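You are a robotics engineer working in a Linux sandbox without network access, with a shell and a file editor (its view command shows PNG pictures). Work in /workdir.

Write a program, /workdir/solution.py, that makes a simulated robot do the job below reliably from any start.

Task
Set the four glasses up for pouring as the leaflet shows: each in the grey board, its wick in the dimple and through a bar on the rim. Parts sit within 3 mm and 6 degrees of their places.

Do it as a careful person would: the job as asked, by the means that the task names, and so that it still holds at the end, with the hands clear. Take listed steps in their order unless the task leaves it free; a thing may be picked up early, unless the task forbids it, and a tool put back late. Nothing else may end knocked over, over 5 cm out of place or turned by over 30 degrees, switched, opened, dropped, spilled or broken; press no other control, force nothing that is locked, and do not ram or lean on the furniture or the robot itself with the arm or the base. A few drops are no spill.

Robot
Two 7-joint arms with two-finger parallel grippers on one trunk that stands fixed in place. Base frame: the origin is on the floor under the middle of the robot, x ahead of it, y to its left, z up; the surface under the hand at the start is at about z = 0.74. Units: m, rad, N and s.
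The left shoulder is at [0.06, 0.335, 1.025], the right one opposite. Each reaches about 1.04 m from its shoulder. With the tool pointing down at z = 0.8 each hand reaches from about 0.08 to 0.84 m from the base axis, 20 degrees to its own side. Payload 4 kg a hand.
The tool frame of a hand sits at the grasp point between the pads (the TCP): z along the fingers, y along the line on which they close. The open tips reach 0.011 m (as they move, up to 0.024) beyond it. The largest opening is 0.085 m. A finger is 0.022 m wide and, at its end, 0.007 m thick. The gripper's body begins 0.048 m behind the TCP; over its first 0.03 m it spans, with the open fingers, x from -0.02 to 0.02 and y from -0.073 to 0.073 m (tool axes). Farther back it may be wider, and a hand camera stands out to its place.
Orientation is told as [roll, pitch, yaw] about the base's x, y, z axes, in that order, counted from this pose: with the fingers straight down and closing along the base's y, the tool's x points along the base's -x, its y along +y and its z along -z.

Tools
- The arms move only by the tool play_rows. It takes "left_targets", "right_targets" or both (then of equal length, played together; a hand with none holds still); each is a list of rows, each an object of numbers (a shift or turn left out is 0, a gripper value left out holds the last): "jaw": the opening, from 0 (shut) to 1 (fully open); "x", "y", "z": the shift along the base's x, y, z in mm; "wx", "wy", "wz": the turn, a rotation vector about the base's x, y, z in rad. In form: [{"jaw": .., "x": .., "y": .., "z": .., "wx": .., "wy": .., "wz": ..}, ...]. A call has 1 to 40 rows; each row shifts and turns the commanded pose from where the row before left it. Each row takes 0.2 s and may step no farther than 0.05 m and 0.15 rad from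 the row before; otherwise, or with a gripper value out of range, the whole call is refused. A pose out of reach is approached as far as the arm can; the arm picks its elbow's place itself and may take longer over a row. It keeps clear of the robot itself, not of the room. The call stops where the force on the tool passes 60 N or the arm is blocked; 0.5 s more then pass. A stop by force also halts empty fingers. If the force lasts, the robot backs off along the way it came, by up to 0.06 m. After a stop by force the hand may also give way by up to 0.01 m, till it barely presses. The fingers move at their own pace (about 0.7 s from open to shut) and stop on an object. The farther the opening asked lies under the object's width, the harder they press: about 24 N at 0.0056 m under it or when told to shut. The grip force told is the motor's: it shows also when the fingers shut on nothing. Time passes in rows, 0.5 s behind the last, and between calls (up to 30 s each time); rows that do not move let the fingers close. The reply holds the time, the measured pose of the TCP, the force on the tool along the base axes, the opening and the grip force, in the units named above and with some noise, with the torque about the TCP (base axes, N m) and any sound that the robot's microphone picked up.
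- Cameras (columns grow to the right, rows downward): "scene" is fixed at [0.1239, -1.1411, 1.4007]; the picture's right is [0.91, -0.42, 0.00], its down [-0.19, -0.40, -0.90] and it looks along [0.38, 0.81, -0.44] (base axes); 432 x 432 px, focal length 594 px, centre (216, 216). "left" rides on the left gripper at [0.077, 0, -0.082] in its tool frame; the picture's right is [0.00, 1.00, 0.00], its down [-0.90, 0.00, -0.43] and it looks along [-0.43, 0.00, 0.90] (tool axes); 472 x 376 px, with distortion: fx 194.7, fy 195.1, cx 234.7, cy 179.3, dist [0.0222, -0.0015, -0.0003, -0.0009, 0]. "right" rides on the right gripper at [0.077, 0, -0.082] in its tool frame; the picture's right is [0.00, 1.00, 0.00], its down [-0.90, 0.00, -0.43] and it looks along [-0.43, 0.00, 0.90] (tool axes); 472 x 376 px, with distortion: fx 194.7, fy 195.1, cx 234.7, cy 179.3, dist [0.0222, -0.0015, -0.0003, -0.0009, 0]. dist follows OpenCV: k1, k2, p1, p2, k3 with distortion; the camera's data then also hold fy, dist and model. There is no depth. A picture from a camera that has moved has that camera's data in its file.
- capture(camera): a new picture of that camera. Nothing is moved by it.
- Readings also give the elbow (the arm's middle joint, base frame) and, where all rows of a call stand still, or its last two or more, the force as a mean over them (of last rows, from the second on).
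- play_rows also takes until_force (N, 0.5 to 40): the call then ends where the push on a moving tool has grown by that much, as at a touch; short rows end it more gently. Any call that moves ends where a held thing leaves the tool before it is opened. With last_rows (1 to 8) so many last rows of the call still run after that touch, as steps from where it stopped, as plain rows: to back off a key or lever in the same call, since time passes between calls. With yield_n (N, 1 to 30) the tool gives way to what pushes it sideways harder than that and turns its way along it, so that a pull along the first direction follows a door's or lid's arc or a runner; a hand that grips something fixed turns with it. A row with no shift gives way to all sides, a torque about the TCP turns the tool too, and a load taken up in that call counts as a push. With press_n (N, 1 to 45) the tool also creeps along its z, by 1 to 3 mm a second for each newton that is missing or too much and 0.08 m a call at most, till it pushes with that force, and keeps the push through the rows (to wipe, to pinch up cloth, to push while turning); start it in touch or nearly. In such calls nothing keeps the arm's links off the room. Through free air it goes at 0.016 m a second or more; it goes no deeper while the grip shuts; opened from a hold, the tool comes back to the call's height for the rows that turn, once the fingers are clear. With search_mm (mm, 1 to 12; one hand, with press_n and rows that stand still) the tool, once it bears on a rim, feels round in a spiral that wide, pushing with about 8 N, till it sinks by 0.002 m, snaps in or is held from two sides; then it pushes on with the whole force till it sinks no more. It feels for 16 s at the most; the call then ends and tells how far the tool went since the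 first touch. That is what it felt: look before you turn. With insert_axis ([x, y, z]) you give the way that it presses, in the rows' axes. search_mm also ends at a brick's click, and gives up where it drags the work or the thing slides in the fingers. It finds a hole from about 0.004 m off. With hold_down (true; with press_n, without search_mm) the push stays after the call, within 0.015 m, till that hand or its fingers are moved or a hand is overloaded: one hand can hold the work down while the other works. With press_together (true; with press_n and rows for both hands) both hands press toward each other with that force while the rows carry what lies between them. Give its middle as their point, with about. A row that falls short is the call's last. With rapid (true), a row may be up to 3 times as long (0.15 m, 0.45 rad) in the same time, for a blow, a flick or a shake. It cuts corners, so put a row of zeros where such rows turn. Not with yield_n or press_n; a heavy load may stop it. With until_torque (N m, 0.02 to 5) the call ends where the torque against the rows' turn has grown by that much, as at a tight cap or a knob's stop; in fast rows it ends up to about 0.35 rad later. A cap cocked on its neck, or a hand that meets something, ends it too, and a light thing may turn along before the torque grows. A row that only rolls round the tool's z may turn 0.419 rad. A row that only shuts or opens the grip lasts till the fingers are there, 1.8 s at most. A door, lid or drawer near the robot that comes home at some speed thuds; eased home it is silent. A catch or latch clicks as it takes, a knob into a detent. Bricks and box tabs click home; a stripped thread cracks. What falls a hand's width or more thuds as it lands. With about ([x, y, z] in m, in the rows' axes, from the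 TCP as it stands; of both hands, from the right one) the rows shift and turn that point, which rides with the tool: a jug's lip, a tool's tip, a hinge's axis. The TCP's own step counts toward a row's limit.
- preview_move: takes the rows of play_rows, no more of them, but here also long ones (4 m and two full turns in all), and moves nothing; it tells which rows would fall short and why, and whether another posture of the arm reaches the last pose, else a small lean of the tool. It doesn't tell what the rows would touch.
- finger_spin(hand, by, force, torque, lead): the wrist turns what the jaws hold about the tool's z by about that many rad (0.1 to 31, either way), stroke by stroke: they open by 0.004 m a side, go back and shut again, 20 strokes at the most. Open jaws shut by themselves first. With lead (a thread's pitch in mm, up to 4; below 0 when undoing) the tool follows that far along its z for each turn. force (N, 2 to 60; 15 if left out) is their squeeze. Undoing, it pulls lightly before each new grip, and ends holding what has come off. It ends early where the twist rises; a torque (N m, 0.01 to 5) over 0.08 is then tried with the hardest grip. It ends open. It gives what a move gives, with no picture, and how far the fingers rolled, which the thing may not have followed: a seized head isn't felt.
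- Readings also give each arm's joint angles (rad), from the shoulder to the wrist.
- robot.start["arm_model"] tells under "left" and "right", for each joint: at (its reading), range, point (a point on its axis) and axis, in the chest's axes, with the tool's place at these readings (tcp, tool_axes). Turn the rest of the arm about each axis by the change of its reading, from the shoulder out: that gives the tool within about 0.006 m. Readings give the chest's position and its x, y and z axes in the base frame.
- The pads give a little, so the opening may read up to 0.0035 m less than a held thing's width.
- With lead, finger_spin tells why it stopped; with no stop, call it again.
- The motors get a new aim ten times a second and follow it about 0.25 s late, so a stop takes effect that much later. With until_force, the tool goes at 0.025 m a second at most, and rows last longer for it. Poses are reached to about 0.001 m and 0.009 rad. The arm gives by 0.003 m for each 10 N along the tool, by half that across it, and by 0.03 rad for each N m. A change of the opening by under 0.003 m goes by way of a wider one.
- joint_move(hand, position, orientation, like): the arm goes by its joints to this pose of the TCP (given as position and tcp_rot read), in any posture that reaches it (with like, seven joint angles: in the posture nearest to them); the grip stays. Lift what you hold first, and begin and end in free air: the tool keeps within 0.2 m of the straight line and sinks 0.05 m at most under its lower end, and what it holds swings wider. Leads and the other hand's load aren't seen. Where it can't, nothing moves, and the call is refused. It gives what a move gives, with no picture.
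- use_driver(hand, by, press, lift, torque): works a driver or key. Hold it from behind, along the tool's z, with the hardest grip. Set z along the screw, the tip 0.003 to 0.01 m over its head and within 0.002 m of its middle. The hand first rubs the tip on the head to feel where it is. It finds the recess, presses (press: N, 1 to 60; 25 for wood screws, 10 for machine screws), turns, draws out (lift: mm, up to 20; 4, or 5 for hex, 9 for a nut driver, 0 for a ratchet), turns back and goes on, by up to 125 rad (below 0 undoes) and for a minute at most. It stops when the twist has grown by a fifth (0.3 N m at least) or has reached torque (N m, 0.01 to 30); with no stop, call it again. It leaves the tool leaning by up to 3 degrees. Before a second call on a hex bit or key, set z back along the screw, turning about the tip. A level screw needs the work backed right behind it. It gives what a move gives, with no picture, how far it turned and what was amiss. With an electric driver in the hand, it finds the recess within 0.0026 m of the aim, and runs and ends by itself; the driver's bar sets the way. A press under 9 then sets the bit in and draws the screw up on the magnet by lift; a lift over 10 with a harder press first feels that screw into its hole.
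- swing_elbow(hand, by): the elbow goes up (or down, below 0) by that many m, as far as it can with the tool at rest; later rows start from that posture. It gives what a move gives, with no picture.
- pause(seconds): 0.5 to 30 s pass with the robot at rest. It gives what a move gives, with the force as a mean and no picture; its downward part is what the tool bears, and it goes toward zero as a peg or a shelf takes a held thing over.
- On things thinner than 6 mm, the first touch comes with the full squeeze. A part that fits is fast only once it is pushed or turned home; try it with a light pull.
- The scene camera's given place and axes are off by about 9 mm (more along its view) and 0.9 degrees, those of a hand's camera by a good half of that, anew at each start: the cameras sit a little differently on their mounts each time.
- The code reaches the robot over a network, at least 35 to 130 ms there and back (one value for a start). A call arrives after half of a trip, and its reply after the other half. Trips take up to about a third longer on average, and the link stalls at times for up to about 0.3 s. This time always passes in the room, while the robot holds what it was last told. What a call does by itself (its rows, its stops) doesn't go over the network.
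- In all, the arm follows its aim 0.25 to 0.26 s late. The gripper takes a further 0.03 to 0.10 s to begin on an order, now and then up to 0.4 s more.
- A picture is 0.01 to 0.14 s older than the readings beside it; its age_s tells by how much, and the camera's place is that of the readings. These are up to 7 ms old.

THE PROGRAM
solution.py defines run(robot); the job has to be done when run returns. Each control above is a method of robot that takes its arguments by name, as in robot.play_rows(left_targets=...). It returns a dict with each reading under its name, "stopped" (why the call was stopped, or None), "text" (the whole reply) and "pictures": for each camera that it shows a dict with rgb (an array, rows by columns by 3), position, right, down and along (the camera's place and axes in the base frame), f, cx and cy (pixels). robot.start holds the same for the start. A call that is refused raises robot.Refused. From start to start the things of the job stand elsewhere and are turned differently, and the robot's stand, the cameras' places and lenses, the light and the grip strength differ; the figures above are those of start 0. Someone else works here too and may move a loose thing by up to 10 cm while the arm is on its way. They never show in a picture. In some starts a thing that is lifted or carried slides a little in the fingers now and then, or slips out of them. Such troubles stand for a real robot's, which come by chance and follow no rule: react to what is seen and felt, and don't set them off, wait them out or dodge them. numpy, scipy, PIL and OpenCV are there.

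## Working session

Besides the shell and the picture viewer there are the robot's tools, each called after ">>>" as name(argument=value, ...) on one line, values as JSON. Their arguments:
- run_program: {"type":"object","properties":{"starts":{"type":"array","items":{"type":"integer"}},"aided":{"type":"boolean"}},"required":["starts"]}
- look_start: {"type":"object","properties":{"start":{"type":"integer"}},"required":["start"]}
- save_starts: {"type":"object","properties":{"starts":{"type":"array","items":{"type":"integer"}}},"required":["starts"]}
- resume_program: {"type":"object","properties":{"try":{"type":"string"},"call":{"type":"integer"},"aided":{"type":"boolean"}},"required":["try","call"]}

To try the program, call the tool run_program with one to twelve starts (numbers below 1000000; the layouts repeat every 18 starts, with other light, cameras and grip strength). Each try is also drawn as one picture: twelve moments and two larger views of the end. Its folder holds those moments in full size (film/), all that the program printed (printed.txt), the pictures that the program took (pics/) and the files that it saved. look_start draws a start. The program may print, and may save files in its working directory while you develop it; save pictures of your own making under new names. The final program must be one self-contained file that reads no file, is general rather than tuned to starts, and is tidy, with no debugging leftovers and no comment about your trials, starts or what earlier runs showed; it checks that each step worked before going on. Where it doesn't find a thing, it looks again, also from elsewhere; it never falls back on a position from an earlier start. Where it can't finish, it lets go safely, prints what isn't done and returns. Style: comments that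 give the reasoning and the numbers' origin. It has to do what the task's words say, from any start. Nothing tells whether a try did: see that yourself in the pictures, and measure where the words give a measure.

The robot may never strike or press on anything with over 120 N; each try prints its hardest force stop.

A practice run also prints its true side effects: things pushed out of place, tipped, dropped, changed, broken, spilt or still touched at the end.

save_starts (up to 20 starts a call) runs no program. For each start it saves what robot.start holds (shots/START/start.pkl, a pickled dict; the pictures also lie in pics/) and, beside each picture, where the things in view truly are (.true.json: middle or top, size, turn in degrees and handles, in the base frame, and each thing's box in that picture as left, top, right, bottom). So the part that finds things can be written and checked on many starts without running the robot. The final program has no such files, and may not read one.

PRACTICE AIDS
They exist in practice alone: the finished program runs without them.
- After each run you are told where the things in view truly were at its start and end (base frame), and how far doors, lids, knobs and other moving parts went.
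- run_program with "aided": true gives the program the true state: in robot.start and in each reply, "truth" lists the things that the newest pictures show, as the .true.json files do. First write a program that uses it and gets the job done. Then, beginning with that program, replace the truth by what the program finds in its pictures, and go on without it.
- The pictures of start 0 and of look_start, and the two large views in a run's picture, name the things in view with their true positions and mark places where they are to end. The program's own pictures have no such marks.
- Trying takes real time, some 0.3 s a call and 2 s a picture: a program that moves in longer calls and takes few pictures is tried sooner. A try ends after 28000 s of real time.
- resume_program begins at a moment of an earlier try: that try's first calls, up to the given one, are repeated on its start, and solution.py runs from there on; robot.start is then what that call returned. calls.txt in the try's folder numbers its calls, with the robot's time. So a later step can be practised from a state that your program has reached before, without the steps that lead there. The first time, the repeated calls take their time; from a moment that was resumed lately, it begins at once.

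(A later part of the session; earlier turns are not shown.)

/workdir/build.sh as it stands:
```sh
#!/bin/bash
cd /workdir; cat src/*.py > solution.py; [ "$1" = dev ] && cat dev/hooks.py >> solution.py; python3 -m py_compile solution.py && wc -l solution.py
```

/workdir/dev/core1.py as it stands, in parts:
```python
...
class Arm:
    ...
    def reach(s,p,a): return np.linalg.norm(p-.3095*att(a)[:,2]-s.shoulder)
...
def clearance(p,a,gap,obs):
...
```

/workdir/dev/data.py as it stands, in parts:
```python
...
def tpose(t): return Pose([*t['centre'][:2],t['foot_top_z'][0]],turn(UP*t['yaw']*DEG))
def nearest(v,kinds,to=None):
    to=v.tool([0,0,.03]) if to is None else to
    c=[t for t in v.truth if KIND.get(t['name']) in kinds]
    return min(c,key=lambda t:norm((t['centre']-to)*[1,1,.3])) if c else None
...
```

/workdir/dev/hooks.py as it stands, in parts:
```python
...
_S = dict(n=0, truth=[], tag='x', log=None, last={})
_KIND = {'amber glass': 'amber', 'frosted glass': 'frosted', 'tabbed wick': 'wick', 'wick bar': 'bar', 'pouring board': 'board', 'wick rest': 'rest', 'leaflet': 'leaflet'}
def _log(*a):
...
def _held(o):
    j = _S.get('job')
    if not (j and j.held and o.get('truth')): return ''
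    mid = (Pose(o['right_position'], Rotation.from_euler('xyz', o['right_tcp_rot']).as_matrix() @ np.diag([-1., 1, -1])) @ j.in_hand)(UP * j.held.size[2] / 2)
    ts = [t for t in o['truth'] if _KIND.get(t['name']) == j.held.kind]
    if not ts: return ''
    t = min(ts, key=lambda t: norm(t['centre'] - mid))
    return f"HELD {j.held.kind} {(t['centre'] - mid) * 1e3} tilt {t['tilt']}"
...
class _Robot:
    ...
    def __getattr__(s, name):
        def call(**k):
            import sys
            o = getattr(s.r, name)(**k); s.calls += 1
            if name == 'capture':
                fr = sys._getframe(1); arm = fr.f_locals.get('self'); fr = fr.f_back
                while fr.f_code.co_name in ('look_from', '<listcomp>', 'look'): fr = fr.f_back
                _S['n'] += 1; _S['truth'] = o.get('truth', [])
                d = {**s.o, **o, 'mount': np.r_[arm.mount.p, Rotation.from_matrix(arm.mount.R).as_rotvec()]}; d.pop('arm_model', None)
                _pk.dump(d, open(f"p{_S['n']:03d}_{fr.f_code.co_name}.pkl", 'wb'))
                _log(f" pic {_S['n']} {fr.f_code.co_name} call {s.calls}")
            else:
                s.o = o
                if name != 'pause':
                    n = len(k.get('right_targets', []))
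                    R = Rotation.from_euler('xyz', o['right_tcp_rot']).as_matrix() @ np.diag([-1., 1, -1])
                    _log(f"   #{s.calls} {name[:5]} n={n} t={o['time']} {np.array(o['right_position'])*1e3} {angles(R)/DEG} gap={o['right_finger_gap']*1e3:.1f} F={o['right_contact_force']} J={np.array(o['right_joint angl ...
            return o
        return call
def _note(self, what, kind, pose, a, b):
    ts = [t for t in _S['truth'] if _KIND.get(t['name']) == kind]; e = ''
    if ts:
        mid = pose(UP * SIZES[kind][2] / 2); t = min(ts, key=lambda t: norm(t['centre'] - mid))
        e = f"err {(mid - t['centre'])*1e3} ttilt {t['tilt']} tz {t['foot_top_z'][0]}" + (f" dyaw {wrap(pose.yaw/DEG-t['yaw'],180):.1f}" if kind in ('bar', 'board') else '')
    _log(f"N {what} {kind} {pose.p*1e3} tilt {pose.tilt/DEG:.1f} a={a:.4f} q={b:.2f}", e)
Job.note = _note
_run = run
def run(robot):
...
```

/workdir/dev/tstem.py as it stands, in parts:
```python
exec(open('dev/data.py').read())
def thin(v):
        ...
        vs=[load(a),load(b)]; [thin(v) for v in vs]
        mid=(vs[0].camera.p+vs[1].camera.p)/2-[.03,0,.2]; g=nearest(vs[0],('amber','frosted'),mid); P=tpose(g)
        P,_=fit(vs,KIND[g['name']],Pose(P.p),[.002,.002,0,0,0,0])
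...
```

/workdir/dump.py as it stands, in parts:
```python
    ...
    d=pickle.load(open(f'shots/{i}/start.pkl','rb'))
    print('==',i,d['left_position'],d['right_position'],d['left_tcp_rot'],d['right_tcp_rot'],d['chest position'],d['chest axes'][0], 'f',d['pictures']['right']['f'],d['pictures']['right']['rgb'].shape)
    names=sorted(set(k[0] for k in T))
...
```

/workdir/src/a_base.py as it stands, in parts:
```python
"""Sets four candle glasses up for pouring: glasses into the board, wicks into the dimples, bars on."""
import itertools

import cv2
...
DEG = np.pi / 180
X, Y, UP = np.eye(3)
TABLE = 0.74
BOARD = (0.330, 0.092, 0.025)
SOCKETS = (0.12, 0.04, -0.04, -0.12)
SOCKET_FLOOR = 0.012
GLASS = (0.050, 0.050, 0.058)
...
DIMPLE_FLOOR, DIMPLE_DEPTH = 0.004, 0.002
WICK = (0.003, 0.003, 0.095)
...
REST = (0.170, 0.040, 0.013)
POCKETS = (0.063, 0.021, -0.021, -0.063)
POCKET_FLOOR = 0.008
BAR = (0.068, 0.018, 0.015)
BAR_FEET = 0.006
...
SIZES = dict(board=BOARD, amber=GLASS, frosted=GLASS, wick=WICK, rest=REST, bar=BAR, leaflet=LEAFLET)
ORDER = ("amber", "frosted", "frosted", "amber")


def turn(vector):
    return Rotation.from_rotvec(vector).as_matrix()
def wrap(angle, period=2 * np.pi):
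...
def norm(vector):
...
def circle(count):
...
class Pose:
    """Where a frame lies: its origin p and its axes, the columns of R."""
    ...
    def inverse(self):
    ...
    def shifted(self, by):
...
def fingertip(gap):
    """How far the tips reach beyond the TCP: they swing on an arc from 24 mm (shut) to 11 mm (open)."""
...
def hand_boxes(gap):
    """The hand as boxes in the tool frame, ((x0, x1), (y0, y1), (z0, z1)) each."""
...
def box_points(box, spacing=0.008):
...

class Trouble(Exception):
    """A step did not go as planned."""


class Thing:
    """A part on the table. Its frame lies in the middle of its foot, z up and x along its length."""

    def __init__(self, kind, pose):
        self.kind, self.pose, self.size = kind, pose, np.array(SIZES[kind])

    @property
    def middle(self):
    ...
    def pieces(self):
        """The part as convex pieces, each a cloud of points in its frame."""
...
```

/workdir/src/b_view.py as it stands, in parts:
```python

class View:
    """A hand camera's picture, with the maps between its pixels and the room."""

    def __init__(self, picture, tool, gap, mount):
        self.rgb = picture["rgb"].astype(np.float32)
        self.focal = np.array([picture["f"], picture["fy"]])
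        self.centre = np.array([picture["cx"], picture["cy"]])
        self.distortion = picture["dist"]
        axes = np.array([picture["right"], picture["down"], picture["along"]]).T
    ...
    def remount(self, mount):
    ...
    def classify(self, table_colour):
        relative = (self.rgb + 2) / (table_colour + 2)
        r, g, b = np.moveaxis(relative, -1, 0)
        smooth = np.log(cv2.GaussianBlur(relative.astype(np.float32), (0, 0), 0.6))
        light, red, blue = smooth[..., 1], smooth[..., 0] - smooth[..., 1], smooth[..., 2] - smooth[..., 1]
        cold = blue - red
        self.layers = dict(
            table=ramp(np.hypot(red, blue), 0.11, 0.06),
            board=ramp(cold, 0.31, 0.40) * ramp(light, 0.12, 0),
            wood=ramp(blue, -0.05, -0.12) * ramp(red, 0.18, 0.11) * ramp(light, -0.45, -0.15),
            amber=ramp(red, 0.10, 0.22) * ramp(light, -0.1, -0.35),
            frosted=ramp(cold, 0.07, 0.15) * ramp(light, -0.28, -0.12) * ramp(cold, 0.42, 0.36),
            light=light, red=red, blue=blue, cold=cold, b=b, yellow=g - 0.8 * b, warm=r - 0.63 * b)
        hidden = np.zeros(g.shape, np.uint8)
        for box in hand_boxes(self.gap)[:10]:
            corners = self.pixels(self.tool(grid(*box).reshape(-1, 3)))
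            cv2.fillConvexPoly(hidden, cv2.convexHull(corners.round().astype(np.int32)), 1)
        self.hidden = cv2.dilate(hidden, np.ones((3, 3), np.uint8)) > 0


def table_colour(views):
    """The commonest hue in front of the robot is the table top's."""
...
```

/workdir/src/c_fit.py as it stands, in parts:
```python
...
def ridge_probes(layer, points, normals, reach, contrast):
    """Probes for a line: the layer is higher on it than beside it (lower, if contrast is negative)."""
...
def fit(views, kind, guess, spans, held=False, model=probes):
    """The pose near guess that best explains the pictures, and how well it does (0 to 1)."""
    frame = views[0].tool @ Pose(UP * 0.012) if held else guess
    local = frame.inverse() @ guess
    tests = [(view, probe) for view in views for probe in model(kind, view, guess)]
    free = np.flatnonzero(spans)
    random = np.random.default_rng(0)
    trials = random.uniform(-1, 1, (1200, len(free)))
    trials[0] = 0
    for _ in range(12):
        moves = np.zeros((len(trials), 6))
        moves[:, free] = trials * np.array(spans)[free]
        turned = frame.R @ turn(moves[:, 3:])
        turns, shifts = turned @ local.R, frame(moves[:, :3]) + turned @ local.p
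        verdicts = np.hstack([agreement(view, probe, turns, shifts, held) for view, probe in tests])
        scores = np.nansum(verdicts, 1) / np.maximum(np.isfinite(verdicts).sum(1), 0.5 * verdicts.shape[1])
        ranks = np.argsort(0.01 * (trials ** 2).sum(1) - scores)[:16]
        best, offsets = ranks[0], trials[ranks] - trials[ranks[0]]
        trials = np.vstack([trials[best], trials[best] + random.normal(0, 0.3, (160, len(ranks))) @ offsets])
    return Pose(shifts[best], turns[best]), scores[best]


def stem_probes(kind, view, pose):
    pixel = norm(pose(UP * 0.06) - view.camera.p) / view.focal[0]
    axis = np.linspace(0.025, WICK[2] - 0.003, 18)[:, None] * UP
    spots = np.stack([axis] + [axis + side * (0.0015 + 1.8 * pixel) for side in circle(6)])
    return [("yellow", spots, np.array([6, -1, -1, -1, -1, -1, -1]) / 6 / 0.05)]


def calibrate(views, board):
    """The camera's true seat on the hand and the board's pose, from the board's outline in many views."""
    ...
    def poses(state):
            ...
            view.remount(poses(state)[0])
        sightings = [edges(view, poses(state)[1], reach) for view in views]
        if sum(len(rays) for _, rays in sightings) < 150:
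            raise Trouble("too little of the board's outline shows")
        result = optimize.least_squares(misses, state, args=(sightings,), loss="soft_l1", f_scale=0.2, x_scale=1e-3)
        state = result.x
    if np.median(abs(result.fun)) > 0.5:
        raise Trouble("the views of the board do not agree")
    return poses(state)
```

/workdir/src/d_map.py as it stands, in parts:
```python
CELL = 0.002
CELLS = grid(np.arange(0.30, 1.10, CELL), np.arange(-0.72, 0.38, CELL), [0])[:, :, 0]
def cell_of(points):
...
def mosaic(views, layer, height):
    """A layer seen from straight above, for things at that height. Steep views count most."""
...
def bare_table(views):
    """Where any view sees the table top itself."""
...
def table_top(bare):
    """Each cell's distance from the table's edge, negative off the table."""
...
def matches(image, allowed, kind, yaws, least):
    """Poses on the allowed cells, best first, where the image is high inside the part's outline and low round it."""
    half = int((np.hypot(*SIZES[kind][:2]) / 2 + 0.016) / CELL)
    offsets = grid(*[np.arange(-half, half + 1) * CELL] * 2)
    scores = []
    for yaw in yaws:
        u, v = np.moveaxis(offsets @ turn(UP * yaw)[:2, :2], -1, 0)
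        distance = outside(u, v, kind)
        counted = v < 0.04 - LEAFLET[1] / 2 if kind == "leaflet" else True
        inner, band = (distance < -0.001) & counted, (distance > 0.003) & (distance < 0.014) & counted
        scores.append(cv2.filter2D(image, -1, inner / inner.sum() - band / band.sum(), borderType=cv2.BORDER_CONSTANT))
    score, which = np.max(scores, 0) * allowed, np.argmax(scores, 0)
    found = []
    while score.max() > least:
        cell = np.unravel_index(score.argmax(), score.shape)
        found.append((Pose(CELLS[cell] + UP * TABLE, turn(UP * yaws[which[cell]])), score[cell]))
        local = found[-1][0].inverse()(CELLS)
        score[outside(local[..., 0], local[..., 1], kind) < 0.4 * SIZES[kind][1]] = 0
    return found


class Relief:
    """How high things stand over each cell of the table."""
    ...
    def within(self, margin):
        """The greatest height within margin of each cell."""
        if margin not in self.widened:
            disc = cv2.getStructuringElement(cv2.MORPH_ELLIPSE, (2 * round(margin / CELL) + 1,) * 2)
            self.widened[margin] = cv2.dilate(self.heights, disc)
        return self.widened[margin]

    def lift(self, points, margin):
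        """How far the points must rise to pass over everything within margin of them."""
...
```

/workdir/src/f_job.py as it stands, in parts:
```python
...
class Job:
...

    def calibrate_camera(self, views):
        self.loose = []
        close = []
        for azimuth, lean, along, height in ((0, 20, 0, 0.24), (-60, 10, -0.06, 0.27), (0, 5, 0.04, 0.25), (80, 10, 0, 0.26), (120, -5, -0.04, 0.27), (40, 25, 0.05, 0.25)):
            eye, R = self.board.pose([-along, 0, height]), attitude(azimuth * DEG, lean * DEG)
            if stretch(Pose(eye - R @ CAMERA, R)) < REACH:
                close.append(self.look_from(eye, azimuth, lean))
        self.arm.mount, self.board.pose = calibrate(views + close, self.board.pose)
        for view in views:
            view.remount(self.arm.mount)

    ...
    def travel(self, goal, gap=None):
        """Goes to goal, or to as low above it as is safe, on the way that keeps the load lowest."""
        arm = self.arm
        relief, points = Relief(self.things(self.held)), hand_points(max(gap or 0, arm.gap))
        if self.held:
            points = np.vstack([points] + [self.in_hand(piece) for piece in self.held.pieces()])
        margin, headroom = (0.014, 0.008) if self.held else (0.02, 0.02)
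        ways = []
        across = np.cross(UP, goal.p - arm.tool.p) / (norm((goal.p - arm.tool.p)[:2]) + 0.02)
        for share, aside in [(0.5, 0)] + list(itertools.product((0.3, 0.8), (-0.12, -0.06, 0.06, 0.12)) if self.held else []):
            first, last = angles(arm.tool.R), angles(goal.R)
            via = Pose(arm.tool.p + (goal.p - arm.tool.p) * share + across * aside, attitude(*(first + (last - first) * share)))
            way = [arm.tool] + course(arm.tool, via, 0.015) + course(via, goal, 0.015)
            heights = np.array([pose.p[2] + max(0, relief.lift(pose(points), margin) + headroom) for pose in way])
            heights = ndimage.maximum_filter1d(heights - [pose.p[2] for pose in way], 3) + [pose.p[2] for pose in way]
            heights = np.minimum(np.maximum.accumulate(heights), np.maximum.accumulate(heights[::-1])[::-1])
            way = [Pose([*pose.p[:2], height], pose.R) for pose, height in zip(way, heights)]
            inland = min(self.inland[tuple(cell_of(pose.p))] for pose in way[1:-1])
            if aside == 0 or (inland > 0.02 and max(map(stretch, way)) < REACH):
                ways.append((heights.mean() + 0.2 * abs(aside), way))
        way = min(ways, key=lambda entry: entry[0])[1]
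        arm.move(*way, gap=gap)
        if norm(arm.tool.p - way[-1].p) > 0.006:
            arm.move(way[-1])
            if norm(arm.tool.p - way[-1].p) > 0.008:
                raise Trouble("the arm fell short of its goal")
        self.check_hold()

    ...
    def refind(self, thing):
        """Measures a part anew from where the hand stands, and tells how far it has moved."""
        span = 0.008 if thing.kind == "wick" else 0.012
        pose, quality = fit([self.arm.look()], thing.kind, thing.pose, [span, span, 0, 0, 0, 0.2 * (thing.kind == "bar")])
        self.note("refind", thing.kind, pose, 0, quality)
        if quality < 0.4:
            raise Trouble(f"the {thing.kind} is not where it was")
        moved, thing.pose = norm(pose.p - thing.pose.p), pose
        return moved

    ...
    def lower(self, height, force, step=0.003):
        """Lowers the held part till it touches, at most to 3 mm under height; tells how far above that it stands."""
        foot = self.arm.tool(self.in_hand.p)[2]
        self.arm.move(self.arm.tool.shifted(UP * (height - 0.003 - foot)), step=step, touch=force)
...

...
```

```bash
cd /workdir; rm src/f_job.py; cat > src/e_arm.py <<'E'


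# ---------------------------------------------------------------------------------------- the arm

FLIP = np.diag([1.0, -1, -1])                 # tool axes with the fingers down and the camera ahead
READING_ZERO = np.diag([-1.0, 1, -1])         # tool axes at which tcp_rot reads zero
CAMERA = np.array([0.077, 0, -0.082])         # in the tool frame
SHOULDER = np.array([0.06, -0.335, 1.025])
WRIST = 0.3095                                # from the TCP back to the wrist's bend (arm_model)
REACH = 0.722                                 # shoulder to wrist: the links' 0.735, less a margin
FULL_GAP = 0.085


def attitude(azimuth, lean, roll=0):
    """The tool's axes with its camera toward azimuth and its fingers leaning that way from straight down."""
    return Rotation.from_euler("ZXY", [azimuth, roll, -lean]).as_matrix() @ FLIP


def angles(R):
    """The inverse of attitude(). The azimuth is cut at -110 degrees, where the last joint's travel ends."""
    azimuth, roll, pitch = Rotation.from_matrix(R @ FLIP).as_euler("ZXY")
    return np.array([wrap(azimuth - 70 * DEG) + 70 * DEG, -pitch, roll])


def stretch(tool):
    """How far the wrist is from the shoulder."""
    return norm(tool(-UP * WRIST) - SHOULDER)


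def between(start, end, share):
    first, last = angles(start.R), angles(end.R)
    return Pose(start.p + (end.p - start.p) * share, attitude(*(first + (last - first) * share)))


def course(start, end, step):
    """Poses that lead from start to end in steps of at most that length and 0.11 rad (a row may turn 0.15)."""
    turning = abs(angles(end.R) - angles(start.R)).sum()
    count = int(max(1, np.ceil(norm(end.p - start.p) / step), np.ceil(turning / 0.11)))
    return [between(start, end, (i + 1) / count) for i in range(count)]


def rows_along(path):
    steps = [np.r_[(end.p - start.p) * 1000, Rotation.from_matrix(end.R @ start.R.T).as_rotvec()]
             for start, end in zip(path, path[1:])]
    return [dict(zip(("x", "y", "z", "wx", "wy", "wz"), step.tolist())) for step in steps]


# Above everything on the table, with the camera looking straight down; elbow up, wrist in mid travel.
HOME = Pose([0.46, -0.25, 1.03], attitude(0, 25 * DEG))
HOME_JOINTS = [0.35, 0.1, 0.0, 1.95, 0.15, 0.65, -0.35]


class Arm:
    """The right arm. It reaches the whole work place, so only its camera needs calibrating."""

    def __init__(self, robot):
        self.robot, self.mount, self.table_colour = robot, Pose(), None
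        self.read(robot.start)

    def read(self, reply):
        turned = Rotation.from_euler("xyz", reply["right_tcp_rot"]).as_matrix()
        self.tool = Pose(reply["right_position"], turned @ READING_ZERO)
        self.gap, self.joints = reply["right_finger_gap"], reply["right_joint angles"]
        return reply.get("stopped")

    def move(self, *poses, step=0.035, gap=None, touch=None):
        """Goes through the poses. With touch (N) it ends at a contact, and tells whether there was one."""
        path = [self.tool]
        for pose in poses:
            path += course(path[-1], pose, step)
        rows = rows_along(path)
        if gap is not None:
            rows[0]["jaw"] = gap / FULL_GAP
        options = dict(until_force=touch) if touch else {}
        for first in range(0, len(rows), 40):
            stopped = self.read(self.robot.play_rows(right_targets=rows[first:first + 40], **options))
            if stopped and not touch:
                raise Trouble(stopped)
            if stopped:
                return True
        return False

    def shift(self, by, **options):
        return self.move(self.tool.shifted(by), **options)

    def steer(self, point, target):
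        """Brings a point of the tool frame to within 0.6 mm of target, which is what the joints' play allows."""
        for _ in range(4):
            miss = target - self.tool(point)
            if norm(miss * [1, 1, 0.5]) < 0.0006:
                return
            self.shift(miss, step=norm(miss) / 2.9)     # three rows: a single one overshoots
        if norm(target - self.tool(point)) > 0.003:
            raise Trouble("the arm does not reach its place")

    def rub(self, radius, force):
        """Presses down lightly, goes once round a circle and returns to its middle."""
        ring = circle(16) * radius
        path = [self.tool.shifted(by) for by in (0, *ring, ring[0], 0, 0)]
        self.read(self.robot.play_rows(right_targets=rows_along(path), press_n=force, insert_axis=[0, 0, -1]))

    def grip(self, gap):
        self.read(self.robot.play_rows(right_targets=[dict(jaw=gap / FULL_GAP)]))

    def look(self):
        """A picture with the arm at rest, since a picture is older than the pose that comes with it."""
        for _ in range(4):
            before = self.tool
            self.read(self.robot.pause(seconds=0.5))
            if norm(self.tool.p - before.p) < 0.001:
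                break
        view = View(self.robot.capture(camera="right")["pictures"]["right"], self.tool, self.gap, self.mount)
        if self.table_colour is not None:
            view.classify(self.table_colour)
        return view

    def go_home(self):
        """Straight up out of whatever is round the fingers, then home, in the usual posture."""
        self.move(self.tool.shifted(UP * np.clip(1.0 - self.tool.p[2], 0, 0.15)), HOME)
        if norm(np.subtract(self.joints, HOME_JOINTS)) > 2 or norm(self.tool.p - HOME.p) > 0.01:
            reading = Rotation.from_matrix(HOME.R @ READING_ZERO).as_euler("xyz")
            self.read(self.robot.joint_move(hand="right", position=HOME.p.tolist(), orientation=reading.tolist(),
                                            like=HOME_JOINTS))


def park_left(robot):
    """Takes the left hand out of the right one's way, high and beside its own shoulder."""
    shift = np.subtract([0.33, 0.45, 1.05], robot.start["left_position"]) * 1000
    count = int(norm(shift) / 35) + 1
    robot.play_rows(left_targets=[dict(zip("xyz", (shift / count).tolist()))] * count)
E
cat > src/f_bench.py <<'E'


# ------------------------------------------------------------------------- what is on the table

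class Slot:
    """A socket of the board, and those of its parts that have been seen to sit right."""

    def __init__(self, along, kind):
        self.along, self.kind = along, kind
        self.glass = self.wick = self.bar = None
        self.failures = 0

    def lacks(self):
        return [part for part in ("glass", "wick", "bar") if getattr(self, part) is None]


class Bench:
    """The fixtures, the loose parts and the slots, as the newest pictures show them."""

    def __init__(self):
        self.board = self.inland = self.room = None
        self.fixtures, self.loose = [], []
        self.slots = [Slot(along, kind) for along, kind in zip(SOCKETS, ORDER)]

    def things(self, *but):
        placed = [thing for slot in self.slots for thing in (slot.glass, slot.wick, slot.bar) if thing]
        return [thing for thing in self.fixtures + self.loose + placed if thing not in but]

    def missing(self, kind):
        return COUNTS[kind] - sum(thing.kind == kind for thing in self.things())

    def socket(self, slot):
        return self.board.pose @ Pose([-slot.along, 0, SOCKET_FLOOR])

    def dimple(self, slot):
        return Pose(slot.glass.pose(UP * DIMPLE_FLOOR))

    def bar_seat(self, slot):
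        """The leaflet shows each bar across the board."""
        return Pose(slot.glass.pose(UP * (GLASS[2] - BAR_FEET)), self.board.pose.R @ turn(UP * np.pi / 2))

    def find_fixtures(self, views):
        bare, grey = bare_table(views), mosaic(views, "board", TABLE + BOARD[2])
        self.inland = table_top(bare)
        # Four glasses hide half of the board's grey, hence the low bar for it.
        boards = matches(grey, self.inland > 0, "board", np.arange(-180, 0, 3) * DEG, 0.25)
        if not boards:
            raise Trouble("the board does not show")
        # The leaflet stands at the back of the table and faces the robot.
        leaflets = matches((1 - bare) * (1 - grey), CELLS[..., 0] > 0.6, "leaflet", np.arange(-136, -44, 2) * DEG, 0.7)
        wood = mosaic(views, "wood", TABLE + REST[2])
        rests = matches(wood, self.inland > 0, "rest", np.arange(-180, 0, 4) * DEG, 0.5)
        self.board = Thing("board", boards[0])
        self.fixtures = [self.board] + [Thing("leaflet", pose) for pose in leaflets[:1]]
        self.fixtures += [Thing("rest", fit(views, "rest", pose, flat(0.004, 0.05))[0]) for pose in rests[:1]]

    def measure_board(self, views, span):
        pose, quality = fit(views, "board", self.board.pose, flat(span, span / 0.25))
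        if quality < SURE["board"]:
            raise Trouble("the board is not where it was")
        self.board.pose = pose

    def measure_glass(self, slot, view):
        """A glass has about 1 mm of play in its socket, which is more than the tab has in the dimple."""
        pose, quality = fit([view], slot.kind, slot.glass.pose, flat(0.005))
        if quality < SURE[slot.kind]:
            raise Trouble("a glass in the board is not where it was")
        slot.glass.pose = pose

    def read_slot(self, slot, views):
        """Finds out what sits right in a slot. Seen from two sides, a part at a wrong height does not fit."""
        slot.glass = slot.wick = slot.bar = None
        pose, quality = fit(views, slot.kind, self.socket(slot), flat(0.003))
        if quality < SURE[slot.kind]:
            return
        slot.glass = Thing(slot.kind, pose)
        # The stem is on the glass's axis above a bar's height only if the tab lies flat in the dimple.
        pose, quality = fit(views, "wick", self.dimple(slot), [0, 0, 0, 0.04, 0.04, 0], model=stub_probes)
        if quality < SURE["stub"]:
            return
        slot.wick = Thing("wick", pose)
        seat = self.bar_seat(slot)
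        pose, quality = fit(views, "bar", seat, flat(0.004, 0.15))
        if quality > SURE["bar"] and norm(pose.p - seat.p) < 0.0025 and abs(wrap(pose.yaw - seat.yaw)) < 5 * DEG:
            slot.bar = Thing("bar", pose)

    def find_upright(self, views):
        """Finds the parts that stand as they should, on the table or in the wicks' rest."""
        wicks = [thing.pose.p for thing in self.loose if thing.kind == "wick" and not thing.astray]
        wicks += [thing.pose([along, 0, POCKET_FLOOR]) for thing in self.fixtures if thing.kind == "rest"
                  for along in POCKETS]
        self.loose = []
        free = (self.inland > -0.03) & (Relief(self.fixtures).within(0.006) < TABLE + 0.001)
        seeds = [("wick", Pose(foot), flat(0.004)) for foot in wicks]
        for kind in ("amber", "frosted"):
            seeds += [(kind, pose, flat(0.015)) for pose in matches(mosaic(views, kind, TABLE + 0.035), free, kind, [0], 0.35)]
        wood = mosaic(views, "wood", TABLE + BAR[2])
        seeds += [("bar", pose, flat(0.004, 0.1)) for pose in matches(wood, free, "bar", np.arange(0, 180, 7.5) * DEG, 0.5)]
        fits = [(kind, *fit(nearest(views, guess.p), kind, guess, spans)) for kind, guess, spans in seeds]
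        for kind, pose, quality in sorted(fits, key=lambda entry: -entry[2]):
            apart = all(norm((thing.pose.p - pose.p)[:2]) > 0.015 for thing in self.loose)
            if quality > SURE[kind] and apart and self.missing(kind):
                self.loose.append(Thing(kind, pose))
        known = Relief(self.things()).within(0.012) > TABLE + 0.001
        self.room = ndimage.distance_transform_edt(((bare_table(views) > 0.3) | known) & (self.inland > 0)) * CELL

    def free_spots(self, thing, near):
        """Places on the bare table, nearest first, with room for the part and the open fingers."""
        radius = thing.size[0] / 2 + 0.03
        free = (self.room > radius) & (Relief(self.things(thing)).within(radius) < TABLE + 0.001)
        spots = CELLS[::12, ::12][free[::12, ::12]] + UP * TABLE
        return spots[np.argsort(norm(spots - near))]
E
cat > src/g_plan.py <<'E'


# ------------------------------------------------------------------------------ grasps and ways

class Grasp:
    """The tool's pose in a part's frame, the part's width there, and the opening to come with."""

    def __init__(self, point, pad, azimuth, lean, width, opening):
        """The grasp puts the point pad of the tool frame on the part's point."""
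        R = attitude(azimuth * DEG, lean * DEG)
        self.tool, self.width, self.opening = Pose(np.array(point) - R @ pad, R), width, opening


def grasps(thing):
    """Ways to hold an upright part so that the camera sees it and it can be put in its place."""
    if thing.kind in ORDER:
        # Deep enough to bear a slide, with the tips clear of the board. A strong lean adds reach.
        return [Grasp([0, 0, 0.039], [0, 0, 0.008], azimuth, lean, GLASS[0], 0.075)
                for azimuth in range(0, 360, 15) for lean in (15, 25, 35, 45, 55, 65)]
    if thing.kind == "wick":
        # The tips stay above the glass's rim. With more lean, the fingers would hide the tab.
        return [Grasp([0, 0, 0.081], [0.004, 0, 0.012], azimuth, 15, WICK[0], 0.03) for azimuth in range(0, 360, 15)]
    found = []
    for azimuth, lean in itertools.product((0, 90, 180, 270), (15, 25, 35)):
        # By its sides, the tips must stay above the rim; by its ends they pass outside the glass.
        width, behind, height = (BAR[0], 0.006, 0.004) if azimuth % 180 else (BAR[1], 0.009, 0.0065)
        corner = turn(UP * azimuth * DEG) @ [-behind, 0, height]
        found.append(Grasp(corner, [-0.011, 0, fingertip(width)], azimuth, lean, width, width + 0.016))
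    return found


def strain(tool, opening, relief):
    """How awkward a pose of the hand is; infinite where it is out of reach or would touch something.

    A millimetre less of clearance counts like 5 degrees of lean or 33 degrees of azimuth.
    """
    azimuth, lean, roll = angles(tool.R) / DEG
    if stretch(tool.shifted(UP * 0.06)) > REACH or not -100 < azimuth < 200 or abs(roll) > 30:
        return np.inf
    points = tool(hand_points(opening))
    for margin in (0.018, 0.012, 0.008, 0.004):
        if relief.lift(points, margin) < -0.001:
            return (0.018 - margin) * 1000 + 0.03 * abs(azimuth) + 0.2 * abs(lean - 15) + 0.2 * abs(roll)
    return np.inf


def easiest_goal(grasp, goals, relief, origin):
    """Cost and goal. 10 cm more of carrying count like 3 mm less of clearance."""
    options = [(strain(goal @ grasp.tool, grasp.opening, relief) + 30 * norm(goal.p - origin), goal) for goal in goals]
    return min(options, key=lambda option: option[0], default=(np.inf, None))


def plan(thing, choices, goals, relief):
    """The cost of the easiest way to take a part to one of the goals, with its grasp and that goal."""
    options = [(strain(thing.pose @ grasp.tool, grasp.opening, relief), grasp) for grasp in choices]
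    best = (np.inf, None, None)
    for cost, grasp in sorted(options, key=lambda option: option[0]):
        if cost >= best[0]:
            break
        more, goal = easiest_goal(grasp, goals, relief, thing.pose.p)
        if cost + more < best[0]:
            best = (cost + more, grasp, goal)
    return best


def all_round(pose):
    """The pose, turned about the vertical in steps of 15 degrees."""
    return [Pose(pose.p, turn(UP * yaw * DEG) @ pose.R) for yaw in range(0, 360, 15)]


def arch(way, points, relief):
    """Lifts a way so that the points pass 2 cm clear of everything, rising and sinking only once."""
    lifts = ndimage.maximum_filter1d([max(0, relief.lift(pose(points), 0.016) + 0.02) for pose in way], 3)
    heights = lifts + [pose.p[2] for pose in way]
    heights = np.minimum(np.maximum.accumulate(heights), np.maximum.accumulate(heights[::-1])[::-1])
    return [Pose([*pose.p[:2], height], pose.R) for pose, height in zip(way, heights)]
E
cat > src/h_hand.py <<'E'


# ------------------------------------------------------------------------------- handling parts

class Hand:
    """Moves among the things on the bench, and picks up, carries and puts down one part at a time."""

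    def __init__(self, arm, bench):
        self.arm, self.bench = arm, bench
        self.held = self.grasp = self.in_hand = None

    @property
    def foot(self):
        """Where the held part's foot is."""
        return self.arm.tool(self.in_hand.p)

    def travel(self, goal, gap=None):
        """Goes to goal, or to as low above it as is safe.

        A load goes round things rather than over them, so that it would fall little and on nothing.
        """
        arm, start = self.arm, self.arm.tool
        relief, points = Relief(self.bench.things(self.held)), hand_points(round(max(gap or 0, arm.gap), 3))
        detours = [(0.5, 0)]
        if self.held:
            points = np.vstack([points] + [self.in_hand(piece) for piece in self.held.pieces()])
            detours += itertools.product((0.3, 0.8), (-0.12, -0.06, 0.06, 0.12))
        across = np.cross(UP, goal.p - start.p) / (norm((goal.p - start.p)[:2]) + 0.02)
        ways = []
        for share, aside in detours:
            via = between(start, goal, share).shifted(across * aside)
            way = arch([start] + course(start, via, 0.015) + course(via, goal, 0.015), points, relief)
            over_table = min(self.bench.inland[tuple(cell_of(pose.p))] for pose in way[1:-1]) > 0.02
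            if aside == 0 or (over_table and max(map(stretch, way)) < REACH):
                ways.append((np.mean([pose.p[2] for pose in way]) + 0.2 * abs(aside), way))
        way = min(ways, key=lambda entry: entry[0])[1]
        arm.move(*way, gap=gap)
        if norm(arm.tool.p - way[-1].p) > 0.006:
            arm.move(way[-1])
        if norm(arm.tool.p - way[-1].p) > 0.008:
            raise Trouble("the arm fell short of its goal")

    def look_from(self, eye, azimuth=0, lean=25):
        """A picture from that place, or from as near as the arm reaches."""
        R = attitude(azimuth * DEG, lean * DEG)
        tool = Pose(eye - R @ CAMERA, R)
        while stretch(tool) > REACH - 0.01:
            tool = tool.shifted((SHOULDER - tool(-UP * WRIST)) * [0.01, 0.01, 0])
        self.travel(tool)
        return self.arm.look()

    def refind(self, thing):
        """Measures a part anew from where the hand stands, and tells how far it has moved."""
        spans = flat(0.008 if thing.kind == "wick" else 0.012, 0.2 if thing.kind == "bar" else 0)
        pose, quality = fit([self.arm.look()], thing.kind, thing.pose, spans)
        if quality < SURE[thing.kind]:
            raise Trouble(f"the {NAMES[thing.kind]} is not where it was")
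        moved, thing.pose = norm(pose.p - thing.pose.p), pose
        return moved

    def pick(self, thing, grasp):
        """Someone may move the part at any time, so it is measured from above and again between the fingers."""
        arm, name = self.arm, NAMES[thing.kind]
        self.travel((thing.pose @ grasp.tool).shifted(UP * 0.06), gap=grasp.opening)
        if self.refind(thing) > 0.004 and self.refind(thing) > 0.0015:
            raise Trouble(f"the {name} is being moved")
        target = thing.pose @ grasp.tool
        arm.move(Pose([*target.p[:2], arm.tool.p[2]], target.R))
        if arm.move(target.shifted(UP * 0.002), touch=5):
            raise Trouble(f"the fingers met something on their way to the {name}")
        if self.refind(thing) > 0.004:
            raise Trouble(f"the {name} is being moved")
        arm.steer(np.zeros(3), (thing.pose @ grasp.tool).p)
        arm.grip(0)
        # The closing fingers centre and square the part between them.
        planned = grasp.tool.inverse()
        self.held, self.grasp = thing, grasp
        self.in_hand = Pose(arm.tool.inverse()(thing.pose.p) * [1, 0, 1] + planned.p * Y, planned.R)
        self.check_hold()
        arm.shift(UP * 0.025, step=0.008)
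        self.check_hold()

    def check_hold(self):
        """The pads give, so the opening reads up to 3.5 mm under the part's width."""
        if not max(self.grasp.width - 0.004, 0.0012) < self.arm.gap < self.grasp.width + 0.003:
            raise Trouble(f"the {NAMES[self.held.kind]} is not held as it should be")

    def look_at_load(self, limit):
        """Measures how the held part lies in the fingers; more than limit of sliding calls for a new grip."""
        self.check_hold()
        view, kind = self.arm.look(), self.held.kind
        expected = view.tool @ self.in_hand
        if kind == "wick":
            # The tab is too small to tell its distance, so a slide along the stem shows as a shift across it.
            pose, quality = fit([view], kind, expected, [0.006, 0.003, 0, 0, 0, 0], held=True)
        else:
            pose, quality = fit([view], kind, expected.shifted(-UP * 0.006), [0.005, 0.001, 0.012, 0, 0, 0], held=True)
        if quality < SURE[kind]:
            raise Trouble(f"the {NAMES[kind]} has shifted in the fingers")
        slid = norm(pose.p - expected.p)
        # A bar's distance is told to about 4 mm only: within that, the place measured at the pick is better.
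        if kind != "bar" or slid > 0.0045:
            self.in_hand = view.tool.inverse() @ pose
        if slid > limit:
            raise Trouble(f"the {NAMES[kind]} has slid in the fingers")
        return view

    def carry(self, pose):
        self.travel(pose @ self.in_hand.inverse())
        self.check_hold()

    def descend(self, foot, force):
        """Brings the held part's foot over that point and down to it, where nothing should be in its way."""
        self.arm.steer(self.in_hand.p, np.r_[foot[:2], self.foot[2]])
        if self.arm.shift(foot - self.foot, step=0.004, touch=force):
            raise Trouble(f"the {NAMES[self.held.kind]} met something on its way down")
        self.arm.steer(self.in_hand.p, foot)

    def touch_down(self, height, force, step):
        """Lowers the held part till it touches, at most to 3 mm under height; tells how far above that it stands."""
        self.arm.shift(UP * (height - 0.003 - self.foot[2]), step=step, touch=force)
        self.check_hold()
        return self.foot[2] - height

    def release(self):
        """Opens by 6 mm a side, which fits between neighbours, and rises clear."""
        self.held.pose = self.arm.tool @ self.in_hand
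        self.arm.grip(min(self.grasp.width + 0.012, FULL_GAP))
        self.held = None
        self.arm.shift(UP * 0.055)

    def put_on_table(self, goal):
        thing = self.held
        self.carry(goal)
        drop = (self.arm.tool @ self.in_hand)(np.vstack(thing.pieces()))[:, 2].min() - TABLE
        self.arm.shift(-UP * (drop + 0.004), step=0.002, touch=2.5)
        self.release()
        thing.pose = goal

    def let_go(self):
        """Frees the hand after trouble: a part that is still held goes to the nearest free spot of the table."""
        if self.held and self.arm.gap > 0.0012:
            goals = [goal for spot in self.bench.free_spots(self.held, self.foot)[:20] for goal in all_round(Pose(spot))]
            cost, goal = easiest_goal(self.grasp, goals, Relief(self.bench.things(self.held)), self.foot)
            try:
                if cost < np.inf:
                    self.put_on_table(goal)
            except Trouble as trouble:
                print("Setback:", trouble)
        if self.held and self.arm.gap > 0.0012:
            self.arm.shift(UP * (TABLE - self.foot[2]), step=0.003, touch=3)
            self.release()
        self.held = None
E
cat > src/i_job.py <<'E'


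# -------------------------------------------------------------------------------------- the job

# Hand places from which the camera sees the whole table, each part from two places or more.
SURVEY = ((0.46, -0.45), (0.46, -0.19), (0.46, 0.07), (0.68, 0.06), (0.68, -0.19), (0.68, -0.45))
# Azimuth, lean, place along the board and height over the table. Turning the hand about
# tells a fault of the camera's seat from a fault of the board's place.
CALIBRATION = ((0, 20, 0, 0.24), (-60, 10, 0.06, 0.27), (0, 5, -0.04, 0.25), (80, 10, 0, 0.26),
               (120, -5, 0.04, 0.27), (40, 25, -0.05, 0.25))
TRIES = 6           # setbacks in a row, after which a slot is left as it is
ROUNDS = 30         # setbacks in all


class Job:
    def __init__(self, robot):
        self.arm, self.bench = Arm(robot), Bench()
        self.hand = Hand(self.arm, self.bench)
        self.refused, self.calibrated = robot.Refused, False

    def survey(self, count):
        """Looks the whole table over, each time from slightly other places."""
        arm, bench = self.arm, self.bench
        arm.go_home()
        offset = turn(UP * 2.4 * count) @ X * 0.025 * (count > 0)
        views = []
        for place in SURVEY:
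            arm.move(Pose(np.r_[place, HOME.p[2]] + offset, HOME.R), gap=FULL_GAP)
            views.append(arm.look())
        fresh = not self.calibrated
        if fresh:
            self.calibrate_camera(views)
        bench.find_fixtures(views)
        bench.measure_board(views, 0.01)
        if not fresh:
            self.inspect(*bench.slots)
        bench.find_upright(views)

    def calibrate_camera(self, views):
        """The camera sits some 5 mm and half a degree off its given place, far more than the parts allow."""
        arm, bench = self.arm, self.bench
        arm.table_colour = table_colour(views)
        for view in views:
            view.classify(arm.table_colour)
        bench.find_fixtures(views)
        close = [self.hand.look_from(bench.board.pose([along, 0, height]), azimuth, lean)
                 for azimuth, lean, along, height in CALIBRATION]
        arm.mount = calibrate(views + close, bench.board.pose)
        for view in views:
            view.remount(arm.mount)
        self.calibrated = True

    def inspect(self, *slots):
        """Looks at each slot from both sides, at a slant at which the wick's end stands out beside a bar."""
        for slot in slots:
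            eyes = [self.bench.socket(slot).p + [-0.05, side, 0.24] for side in (-0.12, 0.12)]
            eyes.sort(key=lambda eye: norm(eye - self.arm.tool.p))
            self.bench.read_slot(slot, [self.hand.look_from(eye) for eye in eyes])

    def fetch(self, kind, goals, *beside):
        """Picks up the loose part of that kind that is easiest to take to one of the goals; returns that goal."""
        parts = [thing for thing in self.bench.loose if thing.kind == kind and not thing.astray]
        plans = [(*plan(part, grasps(part), goals, Relief(self.bench.things(part, *beside))), part) for part in parts]
        cost, grasp, goal, part = min(plans, key=lambda entry: entry[0], default=(np.inf, None, None, None))
        if cost == np.inf:
            raise Trouble(f"no {NAMES[kind]} shows within reach")
        self.hand.pick(part, grasp)
        return goal

    def seat_glass(self, slot):
        hand, bench = self.hand, self.bench
        goal = self.fetch(slot.kind, all_round(bench.socket(slot)))
        # A glass that has slid half out of the fingers may tilt; it can still be seated if a new grip is no better.
        limit = 0.008 if slot.failures < 2 else 0.02
        hand.look_at_load(limit)
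        hand.carry(goal)
        bench.measure_board([hand.look_at_load(limit)], 0.006)
        floor = bench.socket(slot).p
        hand.descend(floor + UP * (BOARD[2] - SOCKET_FLOOR + 0.003), 5)
        if hand.touch_down(floor[2], 6, 0.003) > 0.003:
            raise Trouble("the glass does not enter its socket")
        self.leave(slot, "glass")

    def stand_wick(self, slot):
        hand, bench = self.hand, self.bench
        goal = self.fetch("wick", all_round(bench.dimple(slot)))
        # Between two glasses the bright tab stands out against the board, and one picture shows tab and rim.
        aside = bench.board.pose.R @ X * 0.04 * np.sign(slot.along)
        hand.carry(goal.shifted(aside + [-0.014, 0, GLASS[2] + 0.016]))
        bench.measure_glass(slot, hand.look_at_load(0.002))
        floor = bench.dimple(slot).p
        hand.descend(floor + UP * (DIMPLE_DEPTH + 0.003), 3)
        above = hand.touch_down(floor[2], 2, 0.001)
        # The tab has 0.75 mm of play. If it has landed on the dimple's edge, it drops in as it is slid round.
        for radius in (0.001, 0.002, 0.003):
            if above > DIMPLE_DEPTH * 0.4:
                self.arm.rub(radius, 2.5)
                above = hand.foot[2] - floor[2]
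        if above > DIMPLE_DEPTH * 0.4:
            raise Trouble("the tab does not find the dimple")
        self.leave(slot, "wick")

    def lay_bar(self, slot):
        hand, bench = self.hand, self.bench
        seat = bench.bar_seat(slot)
        goal = self.fetch("bar", [seat, seat @ Pose(R=turn(UP * np.pi))], slot.wick, slot.glass)
        wick_end = UP * (DIMPLE_FLOOR + WICK[2] - GLASS[2])        # over the rim
        # Held to one side, the bar leaves the rim in view.
        aside = bench.board.pose.R @ X * 0.03 * np.sign(slot.along)
        hand.carry(goal.shifted(aside + wick_end + UP * 0.02))
        bench.measure_glass(slot, hand.look_at_load(0.0045))
        seat = bench.bar_seat(slot).p
        # The countersink under the bar catches the wick's end from 3.5 mm off; the feet then go round the rim.
        hand.descend(seat + wick_end + UP * (BAR_FEET + 0.003), 2.5)
        hand.descend(seat + UP * (BAR_FEET + 0.003), 2.5)
        if hand.touch_down(seat[2], 3, 0.002) > BAR_FEET / 2:
            raise Trouble("the bar does not settle on the rim")
        self.leave(slot, "bar")

    def leave(self, slot, part):
        """Lets the held part go in its slot, and looks whether it sits right."""
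        self.bench.loose.remove(self.hand.held)
        setattr(slot, part, self.hand.held)
        self.hand.release()
        self.inspect(slot)
        if part in slot.lacks():
            raise Trouble(f"the {part} does not sit right")

    def fill_slots(self):
        """In the leaflet's order: all glasses, then all wicks, then all bars."""
        for part, step in (("glass", self.seat_glass), ("wick", self.stand_wick), ("bar", self.lay_bar)):
            for slot in self.bench.slots:
                if slot.lacks()[:1] == [part] and slot.failures < TRIES:
                    try:
                        step(slot)
                    except (Trouble, self.refused):
                        slot.failures += 1
                        raise
                    slot.failures = 0
        self.inspect(*self.bench.slots[::-1])
        if any(slot.lacks() and slot.failures < TRIES for slot in self.bench.slots):
            raise Trouble("a part has left its place")

    def work(self):
        """After any setback the hand is freed and the table is looked at anew, so no stale knowledge is used."""
        for count in range(ROUNDS):
            try:
                self.hand.let_go()
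                self.survey(count)
                self.fill_slots()
                break
            except (Trouble, self.refused) as trouble:
                print("Setback:", trouble)
        try:
            self.hand.let_go()
            self.arm.go_home()
        except (Trouble, self.refused) as trouble:
            print("The hand could not withdraw:", trouble)


def run(robot):
    park_left(robot)
    job = Job(robot)
    job.work()
    undone = [f"socket {number} from the left lacks its {', '.join(slot.lacks())}"
              for number, slot in enumerate(job.bench.slots, 1) if slot.lacks()]
    print("Not done: " + "; ".join(undone) if undone else "All four glasses are set up.")
E
python3 - <<'E'
s=open('src/a_base.py').read()
s=s.replace('import itertools\n','import functools\nimport itertools\n')
s=s.replace('''ORDER = ("amber", "frosted", "frosted", "amber")
''','''ORDER = ("amber", "frosted", "frosted", "amber")
COUNTS = dict(amber=2, frosted=2, wick=4, bar=4)
NAMES = dict(amber="amber glass", frosted="frosted glass", wick="wick", bar="bar")
''')
s=s.replace('''class Trouble(''','''@functools.lru_cache(None)
def hand_points(gap):
    return np.vstack([box_points(box, 0.007 if box[2][1] > -0.03 else 0.012) for box in hand_boxes(gap)])


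class Trouble(''')
s=s.replace('''    def __init__(self, kind, pose):
        self.kind, self.pose, self.size = kind, pose, np.array(SIZES[kind])
''','''    def __init__(self, kind, pose, astray=False):
        self.kind, self.pose, self.size, self.astray = kind, pose, np.array(SIZES[kind]), astray
''')
open('src/a_base.py','w').write(s)
s=open('src/b_view.py').read()
s=s.replace('''warm=r - 0.63 * b)
''','''warm=r - 0.63 * b,
            thin=np.minimum(np.maximum(thin_lines(b) / 0.2, thin_lines(g - 0.8 * b) / 0.07), 1.5))
''')
s=s.replace('''class View:''','''def disc(radius):
    return cv2.getStructuringElement(cv2.MORPH_ELLIPSE, (2 * radius + 1,) * 2)


def thin_lines(image):
    """By how much each pixel stands out as part of something bright and under 7 px wide."""
    return cv2.morphologyEx(cv2.GaussianBlur(image.astype(np.float32), (0, 0), 0.6), cv2.MORPH_TOPHAT, disc(3))


class View:''')
s+='''

def nearest(views, point):
    return sorted(views, key=lambda view: norm(view.camera.p - point))[:3]
'''
open('src/b_view.py','w').write(s)
s=open('src/c_fit.py').read()
a=s.index('def stem_probes'); b=s.index('def calibrate')
s=s[:a]+'''def stub_probes(kind, view, pose):
    """The end of a wick that shows above a bar."""
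    eye = pose.inverse()(view.camera.p)
    pixel, side = norm(eye - UP * 0.08) / view.focal[0], np.cross(UP, eye) / norm(eye[:2])
    return [ridge_probes("thin", np.linspace(0.072, WICK[2] - 0.001, 16)[:, None] * UP, side, 0.0015 + 2 * pixel, 0.4)]


def flat(shift, yaw=0):
    """The spans of a search in which a part stays on the ground."""
    return [shift, shift, 0, 0, 0, yaw]


'''+s[b:]
s=s.replace("    return poses(state)\n","    return poses(state)[0]\n")
s='''

SURE = dict(board=0.2, amber=0.35, frosted=0.35, wick=0.2, stub=0.17, bar=0.33)
'''+s
open('src/c_fit.py','w').write(s)
s=open('src/d_map.py').read()
s=s.replace("found.append((Pose(CELLS[cell] + UP * TABLE, turn(UP * yaws[which[cell]])), score[cell]))","found.append(Pose(CELLS[cell] + UP * TABLE, turn(UP * yaws[which[cell]])))").replace("found[-1][0].inverse()","found[-1].inverse()").replace("while score.max() > least:","while score.max() > least and len(found) < 8:")
s=s.replace('''            disc = cv2.getStructuringElement(cv2.MORPH_ELLIPSE, (2 * round(margin / CELL) + 1,) * 2)
            self.widened[margin] = cv2.dilate(self.heights, disc)''','''            self.widened[margin] = cv2.dilate(self.heights, disc(round(margin / CELL)))''')
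open('src/d_map.py','w').write(s)
s=open('dev/hooks.py').read()
a=s.index('def _note'); b=s.index('_run = run')
s=s[:a]+'''_fit = fit
def fit(views, kind, guess, spans, **k):
    import sys
    pose, q = _fit(views, kind, guess, spans, **k)
    fr = sys._getframe(1)
    while fr.f_code.co_name[0] == '<': fr = fr.f_back
    ts = [t for t in _S['truth'] if _KIND.get(t['name']) == kind]; e = ''
    if ts:
        mid = pose(UP * SIZES[kind][2] / 2); t = min(ts, key=lambda t: norm(t['centre'] - mid))
        e = f"err {(mid - t['centre'])*1e3} ttilt {t['tilt']}" + (f" dyaw {wrap(pose.yaw/DEG-t['yaw'],180):.1f}" if kind in ('bar', 'board') else '')
    _log(f"N {fr.f_code.co_name} {kind} {pose.p*1e3} tilt {pose.tilt/DEG:.0f} d={norm(pose.p-guess.p)*1e3:.1f} q={q:.2f}", e)
    return pose, q
def _wrap(cls, name, text):
    f = getattr(cls, name)
    def g(s, *a, **k):
        r = f(s, *a, **k); _log('N', name, text(s, r, *a)); return r
    setattr(cls, name, g)
_wrap(Hand, 'touch_down', lambda s, r, *a: f'{s.held.kind} {r*1e3:.1f}')
_wrap(Arm, 'rub', lambda s, r, *a: f'{a} {s.tool.p*1e3}')
_pick = Hand.pick
def _pick2(s, thing, grasp):
    _log('N plan', thing.kind, thing.pose.p * 1e3, angles((thing.pose @ grasp.tool).R) / DEG, grasp.width); return _pick(s, thing, grasp)
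Hand.pick = _pick2
_print = print
def print(*a, **k):
    _print(*a, **k)
    if 'file' not in k: _log('N PRINT', *a)
'''+s[b:]
s=s.replace("j = _S.get('job')\n","j = _S.get('job'); j = j and j.hand\n").replace("('look_from', '<listcomp>', 'look')","('look_from', '<listcomp>', 'look', '<genexpr>')")
open('dev/hooks.py','w').write(s)
s=open('dev/data.py').read()
s=s.replace("def nearest(","def closest(")
open('dev/data.py','w').write(s)
E
sed -i 's/nearest(/closest(/g' dev/tstem.py dev/tfit.py; ./build.sh dev
```

```text
1161 solution.py
```

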